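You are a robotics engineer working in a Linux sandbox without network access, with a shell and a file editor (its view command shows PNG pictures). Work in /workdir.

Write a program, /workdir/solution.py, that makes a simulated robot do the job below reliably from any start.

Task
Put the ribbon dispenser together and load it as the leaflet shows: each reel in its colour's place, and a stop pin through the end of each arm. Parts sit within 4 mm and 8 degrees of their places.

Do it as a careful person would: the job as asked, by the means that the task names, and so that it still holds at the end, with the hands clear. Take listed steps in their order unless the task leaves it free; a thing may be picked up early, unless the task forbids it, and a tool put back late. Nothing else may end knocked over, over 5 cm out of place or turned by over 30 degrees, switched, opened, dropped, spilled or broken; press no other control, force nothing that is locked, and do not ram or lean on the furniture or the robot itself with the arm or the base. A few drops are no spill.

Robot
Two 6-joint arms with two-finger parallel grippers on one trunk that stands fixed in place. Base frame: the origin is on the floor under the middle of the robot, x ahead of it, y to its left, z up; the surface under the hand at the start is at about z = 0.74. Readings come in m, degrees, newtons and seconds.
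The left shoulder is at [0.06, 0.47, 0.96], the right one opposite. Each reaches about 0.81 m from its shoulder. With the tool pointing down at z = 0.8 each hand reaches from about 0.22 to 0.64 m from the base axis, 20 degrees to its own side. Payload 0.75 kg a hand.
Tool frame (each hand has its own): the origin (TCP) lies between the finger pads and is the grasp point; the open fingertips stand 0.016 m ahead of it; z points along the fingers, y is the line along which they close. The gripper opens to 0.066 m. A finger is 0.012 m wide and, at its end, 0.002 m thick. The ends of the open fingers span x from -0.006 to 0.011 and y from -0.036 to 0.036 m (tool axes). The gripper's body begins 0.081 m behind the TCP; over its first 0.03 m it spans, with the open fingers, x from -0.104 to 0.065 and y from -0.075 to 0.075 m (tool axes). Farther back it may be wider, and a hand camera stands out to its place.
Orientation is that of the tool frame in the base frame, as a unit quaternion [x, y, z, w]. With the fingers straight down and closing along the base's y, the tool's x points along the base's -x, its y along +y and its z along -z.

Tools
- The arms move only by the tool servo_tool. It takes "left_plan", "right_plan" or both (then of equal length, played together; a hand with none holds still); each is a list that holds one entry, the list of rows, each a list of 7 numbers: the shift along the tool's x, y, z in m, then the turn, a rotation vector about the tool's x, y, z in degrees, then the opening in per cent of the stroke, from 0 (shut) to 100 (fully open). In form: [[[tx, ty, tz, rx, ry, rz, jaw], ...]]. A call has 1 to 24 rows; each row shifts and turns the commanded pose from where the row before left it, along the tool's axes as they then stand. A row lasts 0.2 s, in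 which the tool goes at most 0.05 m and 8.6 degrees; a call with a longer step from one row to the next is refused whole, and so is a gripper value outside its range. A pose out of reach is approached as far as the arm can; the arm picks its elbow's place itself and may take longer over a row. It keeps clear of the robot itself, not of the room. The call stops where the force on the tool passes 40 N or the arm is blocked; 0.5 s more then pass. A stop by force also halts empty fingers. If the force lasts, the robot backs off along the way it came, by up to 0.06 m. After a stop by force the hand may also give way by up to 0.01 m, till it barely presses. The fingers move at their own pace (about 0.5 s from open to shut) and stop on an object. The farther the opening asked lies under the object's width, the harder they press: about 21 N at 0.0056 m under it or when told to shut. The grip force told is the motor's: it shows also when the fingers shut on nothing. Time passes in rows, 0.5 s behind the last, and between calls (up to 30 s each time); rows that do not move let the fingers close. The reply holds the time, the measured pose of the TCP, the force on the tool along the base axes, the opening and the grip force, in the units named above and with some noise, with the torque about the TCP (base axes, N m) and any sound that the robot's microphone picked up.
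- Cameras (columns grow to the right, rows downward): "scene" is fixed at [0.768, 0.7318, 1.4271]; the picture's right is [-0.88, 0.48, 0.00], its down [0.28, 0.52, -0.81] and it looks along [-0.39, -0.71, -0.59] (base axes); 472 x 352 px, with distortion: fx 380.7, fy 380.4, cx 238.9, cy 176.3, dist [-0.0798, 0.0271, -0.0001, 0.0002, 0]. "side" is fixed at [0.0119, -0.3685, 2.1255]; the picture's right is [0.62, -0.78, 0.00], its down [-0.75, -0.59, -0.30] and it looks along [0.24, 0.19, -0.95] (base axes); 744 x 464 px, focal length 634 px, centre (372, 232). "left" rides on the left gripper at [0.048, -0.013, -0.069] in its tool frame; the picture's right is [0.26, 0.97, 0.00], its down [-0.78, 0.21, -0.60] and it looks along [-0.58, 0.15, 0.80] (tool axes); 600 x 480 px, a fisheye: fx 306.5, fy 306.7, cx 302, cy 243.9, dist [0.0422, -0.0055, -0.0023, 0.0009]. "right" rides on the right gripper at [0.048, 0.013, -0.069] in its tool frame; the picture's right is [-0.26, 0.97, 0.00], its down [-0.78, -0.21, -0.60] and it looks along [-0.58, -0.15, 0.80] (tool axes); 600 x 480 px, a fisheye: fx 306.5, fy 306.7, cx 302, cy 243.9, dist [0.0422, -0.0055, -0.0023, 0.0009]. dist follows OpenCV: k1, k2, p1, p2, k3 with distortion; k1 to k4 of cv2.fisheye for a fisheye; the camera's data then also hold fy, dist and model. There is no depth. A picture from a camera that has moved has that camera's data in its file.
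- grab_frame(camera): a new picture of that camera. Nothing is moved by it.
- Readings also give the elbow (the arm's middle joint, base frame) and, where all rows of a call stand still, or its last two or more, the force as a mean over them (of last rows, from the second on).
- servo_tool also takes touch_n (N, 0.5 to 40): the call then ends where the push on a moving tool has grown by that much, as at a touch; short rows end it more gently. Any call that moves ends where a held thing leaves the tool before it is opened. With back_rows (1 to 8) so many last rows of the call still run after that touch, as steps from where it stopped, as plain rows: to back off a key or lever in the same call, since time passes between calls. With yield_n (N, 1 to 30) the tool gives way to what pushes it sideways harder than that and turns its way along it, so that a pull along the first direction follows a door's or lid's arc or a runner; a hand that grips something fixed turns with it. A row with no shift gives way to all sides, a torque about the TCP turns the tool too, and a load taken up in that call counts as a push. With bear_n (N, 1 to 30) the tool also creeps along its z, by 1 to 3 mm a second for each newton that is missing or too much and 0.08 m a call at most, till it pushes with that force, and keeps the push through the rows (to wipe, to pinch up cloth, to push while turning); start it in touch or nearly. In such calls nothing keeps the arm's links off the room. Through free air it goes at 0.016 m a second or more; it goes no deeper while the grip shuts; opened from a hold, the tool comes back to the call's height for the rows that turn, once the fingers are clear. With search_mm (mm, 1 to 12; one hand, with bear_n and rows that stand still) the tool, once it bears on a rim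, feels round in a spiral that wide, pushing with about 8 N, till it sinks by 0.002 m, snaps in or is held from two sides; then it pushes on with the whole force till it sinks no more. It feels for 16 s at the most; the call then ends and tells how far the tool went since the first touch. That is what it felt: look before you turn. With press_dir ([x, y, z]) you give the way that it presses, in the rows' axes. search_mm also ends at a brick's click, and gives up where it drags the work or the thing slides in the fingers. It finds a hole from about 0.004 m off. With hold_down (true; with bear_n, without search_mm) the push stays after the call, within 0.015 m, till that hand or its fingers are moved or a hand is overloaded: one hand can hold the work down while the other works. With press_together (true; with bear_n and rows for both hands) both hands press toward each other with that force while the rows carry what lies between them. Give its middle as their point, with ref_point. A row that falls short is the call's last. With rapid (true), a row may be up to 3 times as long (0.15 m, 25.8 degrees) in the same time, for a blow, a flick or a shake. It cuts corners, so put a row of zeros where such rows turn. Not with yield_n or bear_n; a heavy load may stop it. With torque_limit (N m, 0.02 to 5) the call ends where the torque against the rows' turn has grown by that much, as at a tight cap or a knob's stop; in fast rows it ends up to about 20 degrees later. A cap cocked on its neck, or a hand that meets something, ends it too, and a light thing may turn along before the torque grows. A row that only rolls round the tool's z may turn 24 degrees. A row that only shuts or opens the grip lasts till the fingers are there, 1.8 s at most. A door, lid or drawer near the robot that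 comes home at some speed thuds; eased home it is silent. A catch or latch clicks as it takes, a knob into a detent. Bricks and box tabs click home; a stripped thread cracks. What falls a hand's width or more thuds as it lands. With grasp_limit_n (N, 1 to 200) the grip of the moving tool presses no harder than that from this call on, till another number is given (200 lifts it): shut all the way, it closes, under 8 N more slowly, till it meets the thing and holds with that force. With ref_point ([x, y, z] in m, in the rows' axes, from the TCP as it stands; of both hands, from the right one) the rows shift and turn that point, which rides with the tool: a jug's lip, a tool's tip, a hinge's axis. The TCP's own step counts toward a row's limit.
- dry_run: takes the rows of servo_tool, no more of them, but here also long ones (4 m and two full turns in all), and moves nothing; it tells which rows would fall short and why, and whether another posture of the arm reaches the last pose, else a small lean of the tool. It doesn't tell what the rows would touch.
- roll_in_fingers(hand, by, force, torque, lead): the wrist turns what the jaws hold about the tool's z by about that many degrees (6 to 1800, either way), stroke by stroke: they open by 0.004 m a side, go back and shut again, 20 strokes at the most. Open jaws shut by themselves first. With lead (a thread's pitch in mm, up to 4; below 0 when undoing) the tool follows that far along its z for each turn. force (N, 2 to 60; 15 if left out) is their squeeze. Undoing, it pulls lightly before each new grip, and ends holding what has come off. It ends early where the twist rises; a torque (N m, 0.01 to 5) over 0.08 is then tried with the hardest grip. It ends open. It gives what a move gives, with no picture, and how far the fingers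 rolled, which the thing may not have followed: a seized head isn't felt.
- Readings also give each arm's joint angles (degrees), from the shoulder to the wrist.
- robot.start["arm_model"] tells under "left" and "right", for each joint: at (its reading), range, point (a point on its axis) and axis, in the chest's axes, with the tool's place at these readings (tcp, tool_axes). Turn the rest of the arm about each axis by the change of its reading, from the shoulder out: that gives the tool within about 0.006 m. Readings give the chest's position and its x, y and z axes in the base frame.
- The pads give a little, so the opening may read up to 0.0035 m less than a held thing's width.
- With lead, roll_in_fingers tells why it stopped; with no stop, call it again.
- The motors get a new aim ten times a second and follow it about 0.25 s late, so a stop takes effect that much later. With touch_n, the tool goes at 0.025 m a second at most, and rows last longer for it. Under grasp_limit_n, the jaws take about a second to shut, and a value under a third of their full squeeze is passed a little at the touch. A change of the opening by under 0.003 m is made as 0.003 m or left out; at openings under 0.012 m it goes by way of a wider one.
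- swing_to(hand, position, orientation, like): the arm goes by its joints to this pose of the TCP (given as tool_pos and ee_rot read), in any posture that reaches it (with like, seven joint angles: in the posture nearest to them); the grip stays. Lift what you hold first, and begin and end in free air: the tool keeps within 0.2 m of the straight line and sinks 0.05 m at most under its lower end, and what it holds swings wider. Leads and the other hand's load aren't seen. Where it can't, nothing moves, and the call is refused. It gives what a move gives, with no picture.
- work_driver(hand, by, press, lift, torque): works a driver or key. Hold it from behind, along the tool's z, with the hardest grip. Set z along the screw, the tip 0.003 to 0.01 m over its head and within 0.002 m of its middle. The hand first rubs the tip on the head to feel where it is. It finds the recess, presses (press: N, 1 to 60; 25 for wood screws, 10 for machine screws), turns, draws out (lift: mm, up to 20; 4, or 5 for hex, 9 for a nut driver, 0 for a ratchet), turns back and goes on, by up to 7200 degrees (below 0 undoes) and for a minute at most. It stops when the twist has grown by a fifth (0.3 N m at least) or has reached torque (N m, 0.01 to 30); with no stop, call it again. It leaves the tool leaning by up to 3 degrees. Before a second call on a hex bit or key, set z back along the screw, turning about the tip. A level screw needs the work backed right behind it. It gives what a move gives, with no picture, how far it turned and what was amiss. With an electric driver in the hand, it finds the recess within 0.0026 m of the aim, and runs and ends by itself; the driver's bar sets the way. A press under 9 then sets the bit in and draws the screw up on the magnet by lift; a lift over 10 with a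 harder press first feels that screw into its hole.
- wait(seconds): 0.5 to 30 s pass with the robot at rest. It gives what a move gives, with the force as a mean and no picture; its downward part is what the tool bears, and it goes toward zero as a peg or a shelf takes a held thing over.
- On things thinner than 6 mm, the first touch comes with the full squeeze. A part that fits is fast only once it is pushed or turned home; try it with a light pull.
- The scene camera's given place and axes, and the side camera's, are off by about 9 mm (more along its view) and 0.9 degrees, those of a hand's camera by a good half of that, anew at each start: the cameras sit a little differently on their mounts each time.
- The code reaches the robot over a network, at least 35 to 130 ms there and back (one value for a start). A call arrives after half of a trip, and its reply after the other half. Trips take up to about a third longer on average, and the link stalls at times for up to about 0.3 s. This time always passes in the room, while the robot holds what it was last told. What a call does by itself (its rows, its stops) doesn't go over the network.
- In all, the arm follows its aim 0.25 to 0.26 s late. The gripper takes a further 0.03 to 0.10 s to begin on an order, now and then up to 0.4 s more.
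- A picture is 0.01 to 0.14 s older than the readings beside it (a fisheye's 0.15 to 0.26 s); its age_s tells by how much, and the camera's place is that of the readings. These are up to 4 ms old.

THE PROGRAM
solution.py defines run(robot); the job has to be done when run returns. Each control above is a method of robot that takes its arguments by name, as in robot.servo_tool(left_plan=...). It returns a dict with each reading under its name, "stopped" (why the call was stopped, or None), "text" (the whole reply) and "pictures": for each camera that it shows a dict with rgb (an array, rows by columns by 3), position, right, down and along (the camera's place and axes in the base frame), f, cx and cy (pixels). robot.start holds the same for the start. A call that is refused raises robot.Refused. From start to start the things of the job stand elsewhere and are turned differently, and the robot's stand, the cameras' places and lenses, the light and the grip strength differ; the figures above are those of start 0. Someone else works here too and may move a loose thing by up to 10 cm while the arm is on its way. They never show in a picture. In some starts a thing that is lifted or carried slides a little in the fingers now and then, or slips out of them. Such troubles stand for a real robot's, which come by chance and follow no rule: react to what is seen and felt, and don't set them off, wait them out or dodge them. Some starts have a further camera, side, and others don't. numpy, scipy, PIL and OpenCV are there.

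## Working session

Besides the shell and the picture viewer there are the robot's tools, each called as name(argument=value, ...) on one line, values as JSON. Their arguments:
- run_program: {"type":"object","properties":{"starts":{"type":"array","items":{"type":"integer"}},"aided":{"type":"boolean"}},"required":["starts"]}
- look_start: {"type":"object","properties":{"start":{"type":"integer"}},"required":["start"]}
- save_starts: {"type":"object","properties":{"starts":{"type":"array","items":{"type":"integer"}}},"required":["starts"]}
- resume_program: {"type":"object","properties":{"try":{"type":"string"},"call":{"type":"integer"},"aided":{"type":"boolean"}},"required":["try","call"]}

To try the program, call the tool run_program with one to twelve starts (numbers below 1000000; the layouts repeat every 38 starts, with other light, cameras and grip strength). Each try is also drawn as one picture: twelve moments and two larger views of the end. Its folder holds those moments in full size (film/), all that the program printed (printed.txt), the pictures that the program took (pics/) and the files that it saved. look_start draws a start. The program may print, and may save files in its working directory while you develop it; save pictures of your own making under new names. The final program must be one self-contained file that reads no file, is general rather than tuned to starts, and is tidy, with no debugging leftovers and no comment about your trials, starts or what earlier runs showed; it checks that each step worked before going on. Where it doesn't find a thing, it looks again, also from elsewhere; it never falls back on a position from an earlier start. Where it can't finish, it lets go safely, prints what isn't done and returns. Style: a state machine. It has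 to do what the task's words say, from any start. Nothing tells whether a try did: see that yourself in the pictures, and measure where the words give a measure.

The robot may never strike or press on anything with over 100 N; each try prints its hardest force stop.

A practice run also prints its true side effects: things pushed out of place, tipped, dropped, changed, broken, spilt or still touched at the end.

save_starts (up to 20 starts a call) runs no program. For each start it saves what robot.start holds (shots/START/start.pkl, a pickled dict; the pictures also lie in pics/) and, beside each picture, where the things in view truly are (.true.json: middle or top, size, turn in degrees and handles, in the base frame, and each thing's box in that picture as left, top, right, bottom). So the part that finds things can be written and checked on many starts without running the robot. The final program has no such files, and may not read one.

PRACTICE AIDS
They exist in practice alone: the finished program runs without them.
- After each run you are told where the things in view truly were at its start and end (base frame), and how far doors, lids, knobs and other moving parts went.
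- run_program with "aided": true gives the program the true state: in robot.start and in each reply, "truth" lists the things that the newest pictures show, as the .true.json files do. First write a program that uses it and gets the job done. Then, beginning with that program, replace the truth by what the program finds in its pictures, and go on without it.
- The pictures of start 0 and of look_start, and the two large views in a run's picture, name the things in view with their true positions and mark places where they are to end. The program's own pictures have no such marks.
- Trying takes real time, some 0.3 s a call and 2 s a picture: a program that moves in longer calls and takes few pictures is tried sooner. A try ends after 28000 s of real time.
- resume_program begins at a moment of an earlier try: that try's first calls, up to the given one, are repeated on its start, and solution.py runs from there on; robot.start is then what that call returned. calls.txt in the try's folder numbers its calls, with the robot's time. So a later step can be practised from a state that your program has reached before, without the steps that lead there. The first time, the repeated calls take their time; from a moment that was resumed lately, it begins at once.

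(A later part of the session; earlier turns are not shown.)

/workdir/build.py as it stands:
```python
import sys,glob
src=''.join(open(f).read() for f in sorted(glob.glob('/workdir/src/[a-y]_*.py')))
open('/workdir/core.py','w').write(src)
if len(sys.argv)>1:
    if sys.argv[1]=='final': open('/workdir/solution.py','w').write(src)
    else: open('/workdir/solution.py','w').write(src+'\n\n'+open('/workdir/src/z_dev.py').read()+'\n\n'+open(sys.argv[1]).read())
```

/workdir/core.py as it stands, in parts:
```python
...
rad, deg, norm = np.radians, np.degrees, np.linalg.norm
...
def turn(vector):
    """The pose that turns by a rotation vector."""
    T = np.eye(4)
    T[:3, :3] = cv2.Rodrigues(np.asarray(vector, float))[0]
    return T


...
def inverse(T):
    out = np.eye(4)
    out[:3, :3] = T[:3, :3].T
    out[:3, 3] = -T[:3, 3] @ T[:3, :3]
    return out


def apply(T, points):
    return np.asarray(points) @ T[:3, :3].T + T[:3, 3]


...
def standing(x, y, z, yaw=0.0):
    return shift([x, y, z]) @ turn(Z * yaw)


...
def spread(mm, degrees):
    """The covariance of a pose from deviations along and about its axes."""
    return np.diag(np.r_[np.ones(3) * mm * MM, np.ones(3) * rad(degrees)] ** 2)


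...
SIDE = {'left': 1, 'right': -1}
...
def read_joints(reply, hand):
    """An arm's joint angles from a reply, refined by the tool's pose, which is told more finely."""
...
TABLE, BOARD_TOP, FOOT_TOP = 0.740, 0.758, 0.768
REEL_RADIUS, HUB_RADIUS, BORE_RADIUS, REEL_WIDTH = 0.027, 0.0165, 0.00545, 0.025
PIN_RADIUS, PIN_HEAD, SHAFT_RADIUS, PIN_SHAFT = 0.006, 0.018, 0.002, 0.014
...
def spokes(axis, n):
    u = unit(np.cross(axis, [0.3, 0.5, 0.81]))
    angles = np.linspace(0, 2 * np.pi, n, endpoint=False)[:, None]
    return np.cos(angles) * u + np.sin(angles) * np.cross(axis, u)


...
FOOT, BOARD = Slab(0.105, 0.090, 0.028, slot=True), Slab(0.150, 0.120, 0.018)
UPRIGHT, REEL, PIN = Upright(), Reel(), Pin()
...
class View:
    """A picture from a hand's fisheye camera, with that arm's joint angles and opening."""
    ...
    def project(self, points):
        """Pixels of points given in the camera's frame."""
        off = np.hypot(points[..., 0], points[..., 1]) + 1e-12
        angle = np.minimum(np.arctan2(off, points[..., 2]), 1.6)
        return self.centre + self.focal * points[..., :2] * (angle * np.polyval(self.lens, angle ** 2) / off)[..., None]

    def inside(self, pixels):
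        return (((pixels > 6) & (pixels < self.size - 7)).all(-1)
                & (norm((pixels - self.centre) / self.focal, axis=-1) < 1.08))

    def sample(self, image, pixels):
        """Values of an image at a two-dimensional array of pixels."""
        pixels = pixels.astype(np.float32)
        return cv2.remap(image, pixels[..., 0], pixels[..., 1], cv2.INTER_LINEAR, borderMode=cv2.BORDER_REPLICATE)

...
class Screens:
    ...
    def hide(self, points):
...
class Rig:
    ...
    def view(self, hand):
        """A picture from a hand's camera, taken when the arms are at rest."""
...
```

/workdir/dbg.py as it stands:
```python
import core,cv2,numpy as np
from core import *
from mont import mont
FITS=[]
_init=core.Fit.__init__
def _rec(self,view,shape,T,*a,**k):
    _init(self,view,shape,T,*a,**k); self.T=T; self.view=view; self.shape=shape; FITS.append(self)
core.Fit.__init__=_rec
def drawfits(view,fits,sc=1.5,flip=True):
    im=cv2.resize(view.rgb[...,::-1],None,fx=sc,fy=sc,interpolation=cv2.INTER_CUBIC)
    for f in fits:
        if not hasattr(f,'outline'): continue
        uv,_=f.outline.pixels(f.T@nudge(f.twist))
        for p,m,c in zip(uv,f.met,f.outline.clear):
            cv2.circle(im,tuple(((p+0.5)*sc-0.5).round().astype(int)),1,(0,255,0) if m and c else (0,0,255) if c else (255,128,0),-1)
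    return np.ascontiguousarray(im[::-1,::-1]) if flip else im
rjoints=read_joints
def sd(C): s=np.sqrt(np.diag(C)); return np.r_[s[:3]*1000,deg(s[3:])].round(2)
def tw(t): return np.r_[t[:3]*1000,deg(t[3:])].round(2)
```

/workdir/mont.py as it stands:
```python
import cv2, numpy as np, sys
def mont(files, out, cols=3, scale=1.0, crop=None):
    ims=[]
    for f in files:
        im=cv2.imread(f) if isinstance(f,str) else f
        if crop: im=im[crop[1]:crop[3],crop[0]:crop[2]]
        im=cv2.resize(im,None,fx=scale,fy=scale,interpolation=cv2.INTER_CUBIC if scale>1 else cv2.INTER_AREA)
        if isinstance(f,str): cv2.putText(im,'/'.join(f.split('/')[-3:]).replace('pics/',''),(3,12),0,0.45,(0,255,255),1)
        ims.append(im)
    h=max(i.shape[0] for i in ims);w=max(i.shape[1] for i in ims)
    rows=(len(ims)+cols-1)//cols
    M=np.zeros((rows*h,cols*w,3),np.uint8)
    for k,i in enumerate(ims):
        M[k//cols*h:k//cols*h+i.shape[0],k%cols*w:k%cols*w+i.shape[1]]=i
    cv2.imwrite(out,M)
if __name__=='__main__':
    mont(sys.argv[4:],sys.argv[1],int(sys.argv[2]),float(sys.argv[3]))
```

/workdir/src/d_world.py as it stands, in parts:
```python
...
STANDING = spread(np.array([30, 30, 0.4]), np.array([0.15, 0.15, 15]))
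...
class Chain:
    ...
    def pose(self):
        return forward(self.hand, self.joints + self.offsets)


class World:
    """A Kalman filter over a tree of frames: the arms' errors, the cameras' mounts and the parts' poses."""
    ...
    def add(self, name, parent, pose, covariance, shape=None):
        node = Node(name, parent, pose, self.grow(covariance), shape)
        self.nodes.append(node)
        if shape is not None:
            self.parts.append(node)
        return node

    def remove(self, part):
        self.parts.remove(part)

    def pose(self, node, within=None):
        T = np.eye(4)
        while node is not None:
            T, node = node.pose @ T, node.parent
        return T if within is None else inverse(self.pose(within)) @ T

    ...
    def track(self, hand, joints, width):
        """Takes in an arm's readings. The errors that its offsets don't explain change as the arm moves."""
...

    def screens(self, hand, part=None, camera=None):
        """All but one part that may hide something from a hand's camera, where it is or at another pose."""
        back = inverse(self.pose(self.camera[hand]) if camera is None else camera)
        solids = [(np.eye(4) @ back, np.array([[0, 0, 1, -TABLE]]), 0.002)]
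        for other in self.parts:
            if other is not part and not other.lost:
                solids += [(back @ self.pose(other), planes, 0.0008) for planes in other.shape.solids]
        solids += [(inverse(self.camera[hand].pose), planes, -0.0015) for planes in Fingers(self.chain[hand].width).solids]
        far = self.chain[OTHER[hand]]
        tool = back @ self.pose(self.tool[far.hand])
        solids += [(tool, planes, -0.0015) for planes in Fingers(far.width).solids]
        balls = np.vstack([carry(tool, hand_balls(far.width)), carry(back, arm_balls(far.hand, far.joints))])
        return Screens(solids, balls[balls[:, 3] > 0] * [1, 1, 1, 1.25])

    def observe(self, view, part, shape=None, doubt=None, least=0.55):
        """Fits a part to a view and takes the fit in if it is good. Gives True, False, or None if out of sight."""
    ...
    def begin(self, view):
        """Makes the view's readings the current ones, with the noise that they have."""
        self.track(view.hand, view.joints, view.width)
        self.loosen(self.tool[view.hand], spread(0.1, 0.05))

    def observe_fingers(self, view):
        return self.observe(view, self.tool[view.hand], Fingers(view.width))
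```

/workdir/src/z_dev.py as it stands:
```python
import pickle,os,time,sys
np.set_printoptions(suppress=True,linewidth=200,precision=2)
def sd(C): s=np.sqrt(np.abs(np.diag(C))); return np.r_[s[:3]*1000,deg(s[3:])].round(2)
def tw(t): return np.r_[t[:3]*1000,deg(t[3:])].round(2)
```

View /workdir/v/a.png

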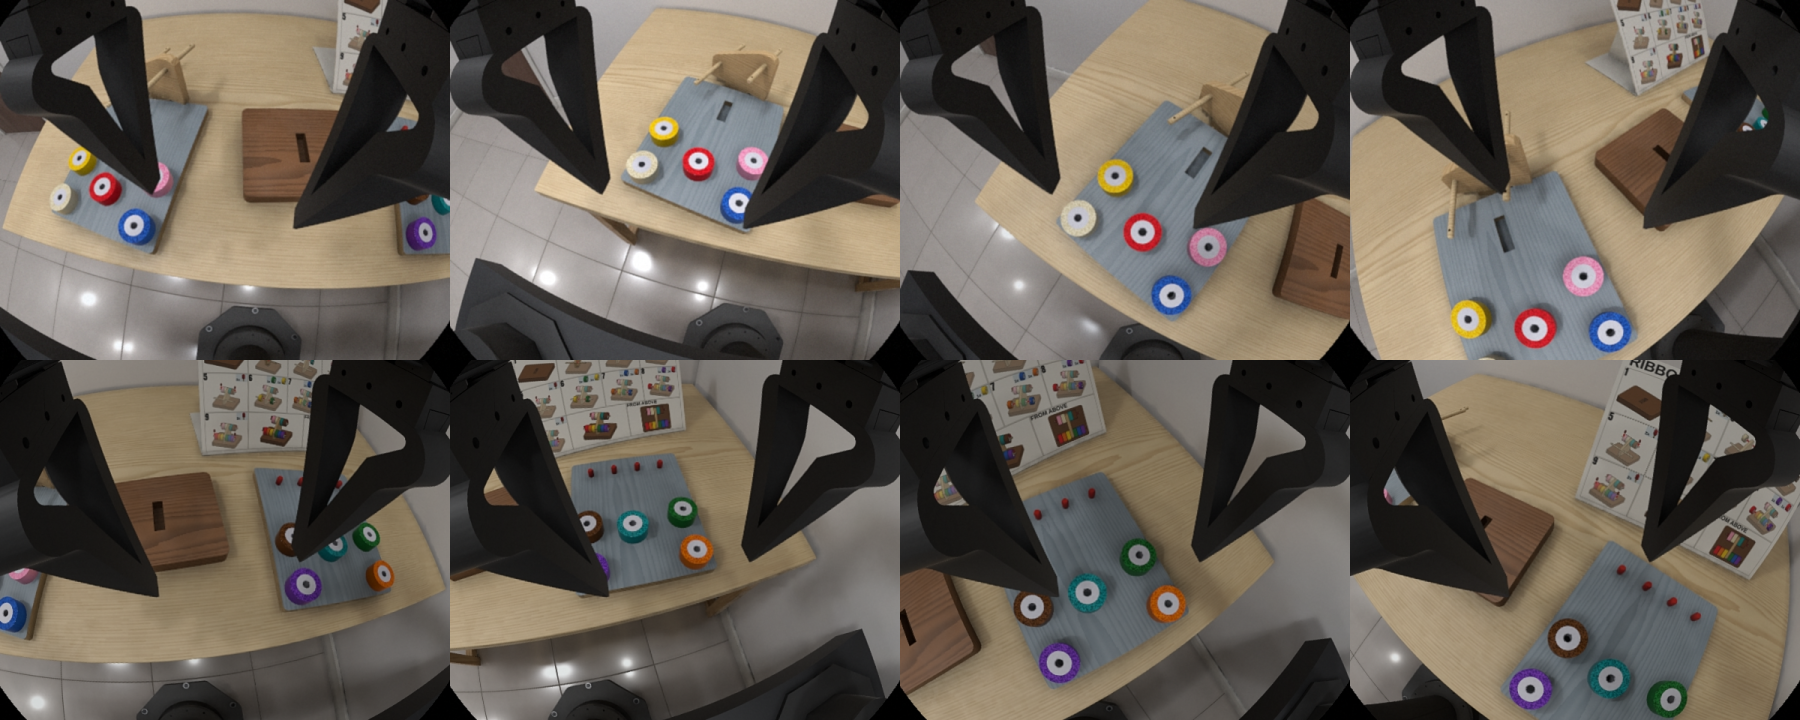

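```bash
cd /workdir && cat > src/e_finding.py <<'E'


# ---------------------------------------------------------------- finding things

# Each ribbon's red, green and blue as shares of those of the white hub beside it.
RIBBONS = {'red': (1, 1, 1), 'orange': (1, 1, 1), 'yellow': (1, 1, 1), 'green': (1, 1, 1), 'blue': (1, 1, 1),
           'purple': (1, 1, 1), 'pink': (1, 1, 1), 'cream': (1, 1, 1), 'teal': (1, 1, 1), 'brown': (1, 1, 1)}


class Chart:
    """A view redrawn as the map of a level plane: rows run along x, columns along y."""
    ORIGIN, SIZE = np.array([0.14, -0.66]), np.array([0.72, 1.32])

    def __init__(self, world, view, level, step):
        self.step, self.eye = step, world.pose(world.camera[view.hand])[:3, 3]
        x, y = np.meshgrid(*(start + np.arange(0, size, step) for start, size in zip(self.ORIGIN, self.SIZE)),
                           indexing='ij')
        self.points = np.dstack([x, y, np.full_like(x, level)])
        points = apply(inverse(world.pose(world.camera[view.hand])), self.points)
        pixels = view.project(points)
        self.rgb = view.sample(view.rgb, pixels).astype(np.float32) + 1
        self.seen = view.inside(pixels) & (norm(self.points[..., :2] - self.eye[:2], axis=2) < 1.6 * (self.eye[2] - level))
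        self.seen[self.seen] = ~world.screens(view.hand, parts=False).hide(points[self.seen])
        for planes in world.fences:
            self.seen &= (self.points @ planes[:, :3].T + planes[:, 3]).max(2) > 0

    def disc(self, inner, outer):
        n = int(outer / self.step)
        r = np.hypot(*np.mgrid[-n:n + 1, -n:n + 1]) * self.step
        mask = ((r >= inner) & (r <= outer)).astype(np.float32)
        return mask / mask.sum()

    def peaks(self, score, least, apart):
        """The points where a score is over least and the highest within a distance, best first."""
        top = (score > least) & (score == ndimage.maximum_filter(score, int(2 * apart / self.step) + 1))
        return self.points[top][np.argsort(-score[top])]


def spot_reels(world, view):
    """Where white hubs with a dark bore lie, as points at the level of a reel on a board."""
    chart = Chart(world, view, BOARD_TOP + REEL_WIDTH, 0.002)
    white, hub_ring = chart.rgb.min(2), chart.disc(0.008, 0.0135)
    hub, square = (cv2.filter2D(image, -1, hub_ring) for image in (white, white ** 2))
    tint = cv2.filter2D(chart.rgb.max(2), -1, hub_ring) / hub - 1
    uneven = np.sqrt(np.abs(square - hub ** 2)) / hub
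    score = 1 - cv2.filter2D(white, -1, chart.disc(0, 0.003)) / hub - 2 * uneven - tint
    return chart.peaks(score * (cv2.filter2D(chart.seen * 1.0, -1, hub_ring) > 0.99), 0.08, 0.02)[:16]


def spot_pins(world, view):
    """Where small red spots lie, as points at the level of the middle of a pin's head on a board."""
    chart = Chart(world, view, BOARD_TOP + PIN_HEAD / 2, 0.002)
    red = ((chart.rgb[..., 0] > 2 * chart.rgb[..., 1:].max(2)) & (chart.rgb[..., 0] > 40)).astype(np.float32)
    score = cv2.filter2D(red, -1, chart.disc(0, 0.008)) - 3 * cv2.filter2D(red, -1, chart.disc(0.018, 0.03))
    return chart.peaks(score * chart.seen, 0.25, 0.012)[:8]


def spot_slabs(world, view, shape):
    """Likely poses of the brown foot or of the blue-grey boards."""
    level = FOOT_TOP if shape is FOOT else BOARD_TOP
    chart = Chart(world, view, level, 0.005)
    red, green, blue = np.log(chart.rgb).transpose(2, 0, 1)
    like = (red - green > 0.27) & (red - green < 0.7) & (red - blue > 0.4) if shape is FOOT else (blue - red > -0.02) & (blue > 3.9)
    votes = np.where(chart.seen, np.where(like, 1, -0.6), 0).astype(np.float32)
    grid = np.dstack([*np.mgrid[-45:46, -45:46] * chart.step, np.zeros((91, 91))])
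    yaws = rad(np.arange(-90, 90, 4))
    scores = []
    for yaw in yaws:
        beyond = (np.abs(apply(turn(-Z * yaw), grid)[..., :2]) - shape.half).max(2)
        stencil = np.where(beyond < 0, 1, np.where(beyond < 0.03, -1, 0)).astype(np.float32)
        scores.append(cv2.filter2D(votes, -1, stencil / (beyond < 0).sum(), borderType=cv2.BORDER_CONSTANT))
    scores, poses = np.array(scores), []
    for point in chart.peaks(scores.max(0), 0.6, 0.15)[:3]:
        i, j = np.round((point[:2] - chart.ORIGIN) / chart.step).astype(int)
        poses.append(standing(*point, yaws[scores[:, i, j].argmax()]))
    return poses


def ribbon_colour(world, view, reel):
    """A reel's ribbon colour as shares of its hub's white, or None if too little of its face shows."""
    T = world.pose(reel, world.camera[view.hand])
    face, screens, shades = -np.sign(T[:3, 2] @ T[:3, 3]) * REEL_WIDTH / 2 * Z, world.screens(view.hand, reel), []
    for radius in (0.022, 0.011):
        points = apply(T, face + radius * spokes(Z, 24))
        pixels = view.project(points)
        pixels = pixels[view.inside(pixels) & ~screens.hide(points)]
        if len(pixels) < 12:
            return None
        shades.append(np.median(view.sample(view.rgb, pixels[None])[0], axis=0) + 1)
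    return shades[0] / shades[1]
E
python3 - <<'E'
s=open('/workdir/src/d_world.py').read()
a=s.index('    def screens'); b=s.index('        solids += [(inverse(self.camera')
s=s[:a]+'''    def screens(self, hand, but=None, parts=True):
        """What may hide something from a hand's camera: the robot, the table and all parts but one."""
        back = inverse(self.pose(self.camera[hand]))
        solids = [(back, np.array([[0, 0, 1, -TABLE]]), 0.002)]
        for part in self.parts if parts else ():
            if part is not but and not part.lost:
                solids += [(back @ self.pose(part), planes, 0.0008) for planes in part.shape.solids]
'''+s[b:]
open('/workdir/src/d_world.py','w').write(s)
E
python3 build.py; cat > t15.py <<'E'
from dbg import *
import pickle,json,time
np.set_printoptions(suppress=True,linewidth=200,precision=2)
cols=[];stat=[];ims=[]
for i in range(38):
    s0=pickle.load(open(f'shots/{i}/start.pkl','rb'));W=World()
    for h in SIDE: W.track(h,read_joints(s0,h),0.066)
    for h in SIDE:
        v=View(s0['pictures'][h],h,read_joints(s0,h),s0[h+'_gripper_width']); W.begin(v); W.observe_fingers(v)
        th=json.load(open(f'shots/{i}/pics/000_{h}.true.json'))['things']
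        R=np.array([t['centre'] for t in th if 'reel' in t['name']]).reshape(-1,3)
        ch=Chart(W,v,0.768,0.005); lg=np.log(ch.rgb)
        f=[t for t in th if 'foot' in t['name']][0]; d=norm(ch.points[...,:2]-f['centre'][:2],axis=2)
        g=lambda m:(lambda x:np.r_[np.median(x[:,0]-x[:,1]),np.median(x[:,0]-x[:,2]),np.median(x[:,2])])(lg[m&ch.seen]) if (m&ch.seen).sum()>20 else [np.nan]*3
        RR=R[R[:,1]*SIDE[h]>0]; b=RR.mean(0)[:2]+[0.1,0] if len(RR) else [9,9]
        stat.append(np.r_[g(d<0.07),g((d>0.14)&(d<0.16)),g(norm(ch.points[...,:2]-b,axis=2)<0.06)])
        P=spot_reels(W,v); n=0
        for p in P:
            r=W.add('r',None,standing(p[0],p[1],.7705),STANDING/9,REEL)
            ok=W.observe(v,r,doubt=spread(np.array([2,2,1]),0.5),least=0.7)
            dist=norm(R[:,:2]-p[:2],axis=1).min() if len(R) else 9
            if ok: c=ribbon_colour(W,v,r); cols.append(c) if c is not None else 0
            else: W.remove(r)
            if bool(ok)!=(dist<0.035): print(i,h,p,ok,'dist %.3f'%dist,'%.2f'%FITS[-1].support)
stat=np.array(stat); print(np.nanmin(stat,0),np.nanmedian(stat,0),np.nanmax(stat,0),sep='\n')
cols=np.array(cols); print(len(cols))
from scipy.cluster.hierarchy import fcluster,linkage
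l=fcluster(linkage(cols,'average'),11,'maxclust')
for k in set(l): print((l==k).sum(),cols[l==k].mean(0),cols[l==k].std(0))
E
time python3 t15.py
```

```text
bash:  2269 Killed                     python3 t15.py

real	1m35.074s
user	1m33.966s
sys	0m13.446s
```

```bash
cd /workdir && sed -i 's/^    for h in SIDE:$/    FITS.clear()\n    for h in SIDE:/' t15.py && python3 - <<'E'
s=open('/workdir/src/e_finding.py').read()
s=s.replace("""        self.seen[self.seen] = ~world.screens(view.hand, parts=False).hide(points[self.seen])
        for planes in world.fences:
            self.seen &= (self.points @ planes[:, :3].T + planes[:, 3]).max(2) > 0
""","""        coarse = points[::3, ::3]
        hidden = world.screens(view.hand, parts=False).hide(coarse.reshape(-1, 3)).reshape(coarse.shape[:2])
        self.seen &= ~hidden.repeat(3, 0).repeat(3, 1)[:x.shape[0], :x.shape[1]]
""")
open('/workdir/src/e_finding.py','w').write(s)
E
python3 build.py; time python3 t15.py
```

```text
0 left [0.37 0.41 0.78] False dist 0.011 0.42
0 left [ 0.37 -0.19  0.78] False dist 0.013 0.41
0 right [ 0.27 -0.17  0.78] True dist 0.039 1.00
0 right [ 0.35 -0.17  0.78] True dist 0.039 0.80
0 right [ 0.31 -0.25  0.78] True dist 0.044 0.80
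1 left [0.35 0.4  0.78] False dist 0.025 0.34
1 left [0.33 0.48 0.78] False dist 0.032 0.33
1 left [0.4  0.29 0.78] False dist 0.016 0.20
1 left [0.42 0.47 0.78] False dist 0.031 0.18
1 left [ 0.38 -0.17  0.78] False dist 0.023 0.41
2 left [ 0.29 -0.2   0.78] False dist 0.018 0.23
2 left [ 0.39 -0.28  0.78] False dist 0.017 0.26
2 left [ 0.37 -0.2   0.78] False dist 0.017 0.36
2 left [0.37 0.42 0.78] False dist 0.033 0.44
2 right [ 0.41 -0.36  0.78] False dist 0.017 0.40
2 right [ 0.32 -0.37  0.78] False dist 0.016 0.24
2 right [ 0.42 -0.27  0.78] False dist 0.014 0.41
3 left [0.36 0.37 0.78] False dist 0.026 0.36
3 left [0.33 0.45 0.78] False dist 0.032 0.21
3 left [0.41 0.45 0.78] False dist 0.033 0.23
3 left [ 0.38 -0.18  0.78] False dist 0.026 0.37
3 right [ 0.31 -0.19  0.78] False dist 0.013 0.39
3 right [ 0.4  -0.35  0.78] False dist 0.021 0.30
3 right [ 0.32 -0.36  0.78] False dist 0.020 0.38
3 right [ 0.4  -0.18  0.78] False dist 0.016 0.40
4 left [0.37 0.27 0.78] False dist 0.027 0.32
4 right [ 0.44 -0.48  0.78] False dist 0.020 0.37
5 left [0.28 0.35 0.78] False dist 0.026 0.42
5 left [0.27 0.43 0.78] False dist 0.031 0.53
5 left [0.37 0.28 0.78] False dist 0.023 0.39
5 left [ 0.4  -0.22  0.78] False dist 0.019 0.34
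5 left [0.35 0.44 0.78] False dist 0.033 0.41
6 left [0.33 0.37 0.78] False dist 0.016 0.36
6 left [0.41 0.37 0.78] False dist 0.018 0.33
7 left [0.36 0.27 0.78] False dist 0.027 0.35
7 left [0.27 0.43 0.78] True dist 0.036 0.86
7 left [ 0.32 -0.17  0.78] False dist 0.015 0.41
7 left [ 0.4  -0.18  0.78] False dist 0.008 0.34
7 left [ 0.41 -0.28  0.78] False dist 0.014 0.35
7 right [ 0.39 -0.35  0.78] False dist 0.013 0.43
8 left [ 0.49 -0.26  0.78] False dist 0.021 0.22
9 left [0.28 0.39 0.78] False dist 0.011 0.52
9 left [0.32 0.3  0.78] False dist 0.008 0.42
9 left [ 0.33 -0.24  0.78] False dist 0.026 0.39
9 left [0.39 0.22 0.78] False dist 0.009 0.41
9 left [0.37 0.4  0.78] False dist 0.016 0.38
9 left [ 0.42 -0.24  0.78] False dist 0.027 0.39
9 right [ 0.34 -0.34  0.78] False dist 0.014 0.30
9 right [ 0.29 -0.43  0.78] False dist 0.018 0.37
9 right [ 0.37 -0.43  0.78] False dist 0.019 0.49
10 left [0.35 0.39 0.78] False dist 0.032 0.38
10 left [0.35 0.21 0.78] False dist 0.023 0.35
10 left [0.36 0.29 0.78] False dist 0.026 0.31
10 left [0.44 0.22 0.78] False dist 0.027 0.38
10 left [ 0.37 -0.31  0.78] False dist 0.031 0.53
10 left [ 0.44 -0.22  0.78] False dist 0.030 0.42
10 right [ 0.37 -0.44  0.78] False dist 0.019 0.32
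10 right [ 0.46 -0.43  0.78] False dist 0.014 0.34
11 left [0.32 0.43 0.78] False dist 0.015 0.53
11 left [ 0.31 -0.2   0.78] False dist 0.008 0.17
11 left [0.4  0.26 0.78] False dist 0.016 0.43
11 left [ 0.4  -0.21  0.78] False dist 0.013 0.48
11 right [ 0.32 -0.39  0.78] False dist 0.023 0.30
11 right [ 0.41 -0.39  0.78] False dist 0.023 0.25
12 left [0.31 0.27 0.78] False dist 0.017 0.38
12 left [0.33 0.35 0.78] False dist 0.025 0.32
12 left [ 0.37 -0.27  0.78] False dist 0.028 0.33
12 right [ 0.32 -0.44  0.78] False dist 0.030 0.45
12 right [ 0.4  -0.45  0.78] False dist 0.030 0.36
13 left [0.42 0.44 0.78] True dist 0.039 1.00
13 right [ 0.36 -0.23  0.78] False dist 0.023 0.36
13 right [ 0.3  -0.41  0.78] False dist 0.026 0.44
13 right [ 0.39 -0.4   0.78] False dist 0.025 0.47
14 left [0.35 0.33 0.78] False dist 0.009 0.27
14 left [0.4  0.24 0.78] False dist 0.008 0.26
14 left [0.32 0.42 0.78] False dist 0.013 0.45
14 left [0.4  0.42 0.78] False dist 0.014 0.32
14 right [ 0.33 -0.45  0.78] False dist 0.022 0.34
14 right [ 0.46 -0.36  0.78] False dist 0.022 0.38
15 left [0.39 0.17 0.78] False dist 0.029 0.40
15 right [ 0.38 -0.41  0.78] False dist 0.004 0.24
16 right [ 0.32 -0.37  0.78] False dist 0.011 0.31
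16 right [ 0.4  -0.37  0.78] False dist 0.010 0.43
17 left [0.32 0.37 0.78] False dist 0.034 0.27
17 left [0.41 0.28 0.78] False dist 0.034 0.18
17 right [ 0.38 -0.38  0.78] False dist 0.018 0.37
17 right [ 0.3  -0.38  0.78] False dist 0.022 0.44
18 left [0.41 0.25 0.78] False dist 0.013 0.37
18 left [ 0.39 -0.21  0.78] False dist 0.013 0.32
19 left [0.28 0.28 0.78] False dist 0.022 0.34
19 left [ 0.33 -0.22  0.78] False dist 0.028 0.28
19 left [0.4  0.22 0.78] False dist 0.021 0.28
19 left [0.3  0.39 0.78] False dist 0.033 0.29
19 left [ 0.41 -0.22  0.78] False dist 0.030 0.37
19 left [0.39 0.39 0.78] False dist 0.034 0.37
20 left [ 0.4  -0.19  0.78] False dist 0.012 0.51
20 left [ 0.39 -0.28  0.78] False dist 0.015 0.58
20 right [ 0.48 -0.22  0.78] False dist 0.026 0.35
20 right [ 0.39 -0.39  0.78] False dist 0.028 0.40
21 left [ 0.29 -0.27  0.78] False dist 0.018 0.37
21 left [0.36 0.25 0.78] False dist 0.024 0.45
21 left [0.32 0.34 0.78] False dist 0.030 0.45
21 left [ 0.37 -0.28  0.78] False dist 0.016 0.36
21 left [0.39 0.16 0.78] False dist 0.018 0.32
21 left [0.4  0.34 0.78] False dist 0.032 0.36
22 left [ 0.32 -0.2   0.78] False dist 0.019 0.31
22 left [ 0.4  -0.2   0.78] False dist 0.019 0.31
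22 left [0.34 0.35 0.78] False dist 0.029 0.42
22 left [0.31 0.42 0.78] False dist 0.034 0.31
22 left [ 0.4  -0.28  0.78] False dist 0.022 0.19
22 right [ 0.27 -0.33  0.78] True dist 0.044 0.92
22 right [ 0.38 -0.18  0.78] False dist 0.023 0.30
22 right [ 0.36 -0.25  0.78] False dist 0.033 0.40
23 left [0.34 0.37 0.78] False dist 0.013 0.27
23 left [0.3  0.45 0.78] False dist 0.014 0.38
24 left [0.32 0.31 0.78] False dist 0.020 0.34
24 left [0.32 0.4  0.78] False dist 0.026 0.32
24 left [0.41 0.41 0.78] False dist 0.028 0.29
25 left [0.31 0.37 0.78] False dist 0.022 0.51
25 left [ 0.29 -0.19  0.78] False dist 0.010 0.33
25 left [0.33 0.45 0.78] False dist 0.027 0.47
25 left [ 0.38 -0.2   0.78] False dist 0.004 0.42
25 left [ 0.35 -0.29  0.78] False dist 0.009 0.28
25 right [ 0.29 -0.4   0.78] False dist 0.027 0.28
25 right [ 0.38 -0.4   0.78] False dist 0.024 0.33
26 left [ 0.39 -0.27  0.78] False dist 0.012 0.37
27 left [0.32 0.27 0.78] False dist 0.021 0.38
27 left [0.39 0.17 0.78] False dist 0.015 0.40
27 left [0.33 0.35 0.78] False dist 0.028 0.53
27 left [ 0.3  -0.28  0.78] False dist 0.021 0.31
27 left [ 0.39 -0.29  0.78] False dist 0.021 0.33
27 right [ 0.39 -0.45  0.78] False dist 0.014 0.30
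28 left [ 0.31 -0.18  0.78] False dist 0.007 0.41
28 left [ 0.38 -0.27  0.78] False dist 0.008 0.37
29 left [0.37 0.36 0.78] False dist 0.025 0.36
29 left [0.38 0.45 0.78] False dist 0.033 0.45
29 left [ 0.35 -0.25  0.78] False dist 0.022 0.36
29 left [ 0.36 -0.17  0.78] False dist 0.016 0.20
29 left [ 0.42 -0.34  0.78] False dist 0.026 0.20
29 right [ 0.43 -0.36  0.78] False dist 0.001 0.27
30 left [0.37 0.18 0.78] True dist 0.039 0.96
30 left [ 0.38 -0.27  0.78] False dist 0.027 0.33
30 right [ 0.4  -0.24  0.78] False dist 0.010 0.31
30 right [ 0.41 -0.33  0.78] False dist 0.012 0.35
30 right [ 0.49 -0.24  0.78] False dist 0.012 0.34
30 right [ 0.41 -0.42  0.78] False dist 0.014 0.33
31 left [0.39 0.27 0.78] False dist 0.016 0.30
31 left [ 0.4  -0.21  0.78] False dist 0.011 0.29
31 right [ 0.41 -0.21  0.78] False dist 0.018 0.45
32 right [ 0.32 -0.48  0.78] False dist 0.030 0.32
32 right [ 0.41 -0.47  0.78] False dist 0.033 0.27
33 left [0.27 0.33 0.78] False dist 0.026 0.23
33 left [0.29 0.41 0.78] False dist 0.034 0.32
33 left [0.36 0.24 0.78] False dist 0.025 0.26
33 left [ 0.38 -0.23  0.78] False dist 0.032 0.32
33 right [ 0.4  -0.36  0.78] False dist 0.010 0.35
34 left [0.31 0.17 0.78] False dist 0.023 0.32
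34 left [0.4  0.17 0.78] False dist 0.025 0.36
34 left [ 0.38 -0.26  0.78] False dist 0.034 0.29
35 left [0.3  0.29 0.78] False dist 0.034 0.42
35 right [ 0.42 -0.35  0.78] False dist 0.009 0.43
35 right [ 0.33 -0.44  0.78] False dist 0.016 0.28
35 right [ 0.42 -0.43  0.78] False dist 0.015 0.29
36 left [ 0.36 -0.18  0.78] False dist 0.010 0.44
36 left [ 0.44 -0.18  0.78] False dist 0.012 0.42
37 left [0.34 0.42 0.78] False dist 0.031 0.44
37 left [ 0.37 -0.22  0.78] False dist 0.029 0.29
37 left [ 0.46 -0.22  0.78] False dist 0.028 0.42
37 right [ 0.37 -0.38  0.78] False dist 0.016 0.28
37 right [ 0.37 -0.2   0.78] False dist 0.010 0.38
37 right [ 0.45 -0.2   0.78] False dist 0.012 0.32
[ 0.23  0.41  3.91  0.04  0.15  4.47 -0.16 -0.3   4.37]
[ 0.32  0.67  4.28  0.13  0.4   4.88 -0.05 -0.05  4.96]
[0.42 0.83 4.69 0.22 0.55 5.16 0.17 0.46 5.34]
191
12 [0.16 0.52 0.21] [0.01 0.02 0.02]
30 [0.46 0.28 0.14] [0.02 0.01 0.01]
25 [0.53 0.27 0.77] [0.03 0.02 0.03]
25 [0.12 0.63 0.62] [0.01 0.02 0.02]
37 [0.2  0.42 0.81] [0.01 0.01 0.03]
14 [0.98 0.16 0.2 ] [0.02 0.01 0.02]
14 [1.02 0.51 0.06] [0.02 0.01 0.02]
11 [1.05 0.94 0.24] [0.03 0.03 0.09]
10 [1.07 0.72 0.84] [0.03 0.02 0.02]
12 [1.03 1.   0.85] [0.02 0.01 0.04]
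1 [1.   0.89 0.99] [0. 0. 0.]
real	1m15.622s
user	1m23.928s
sys	0m1.232s
```

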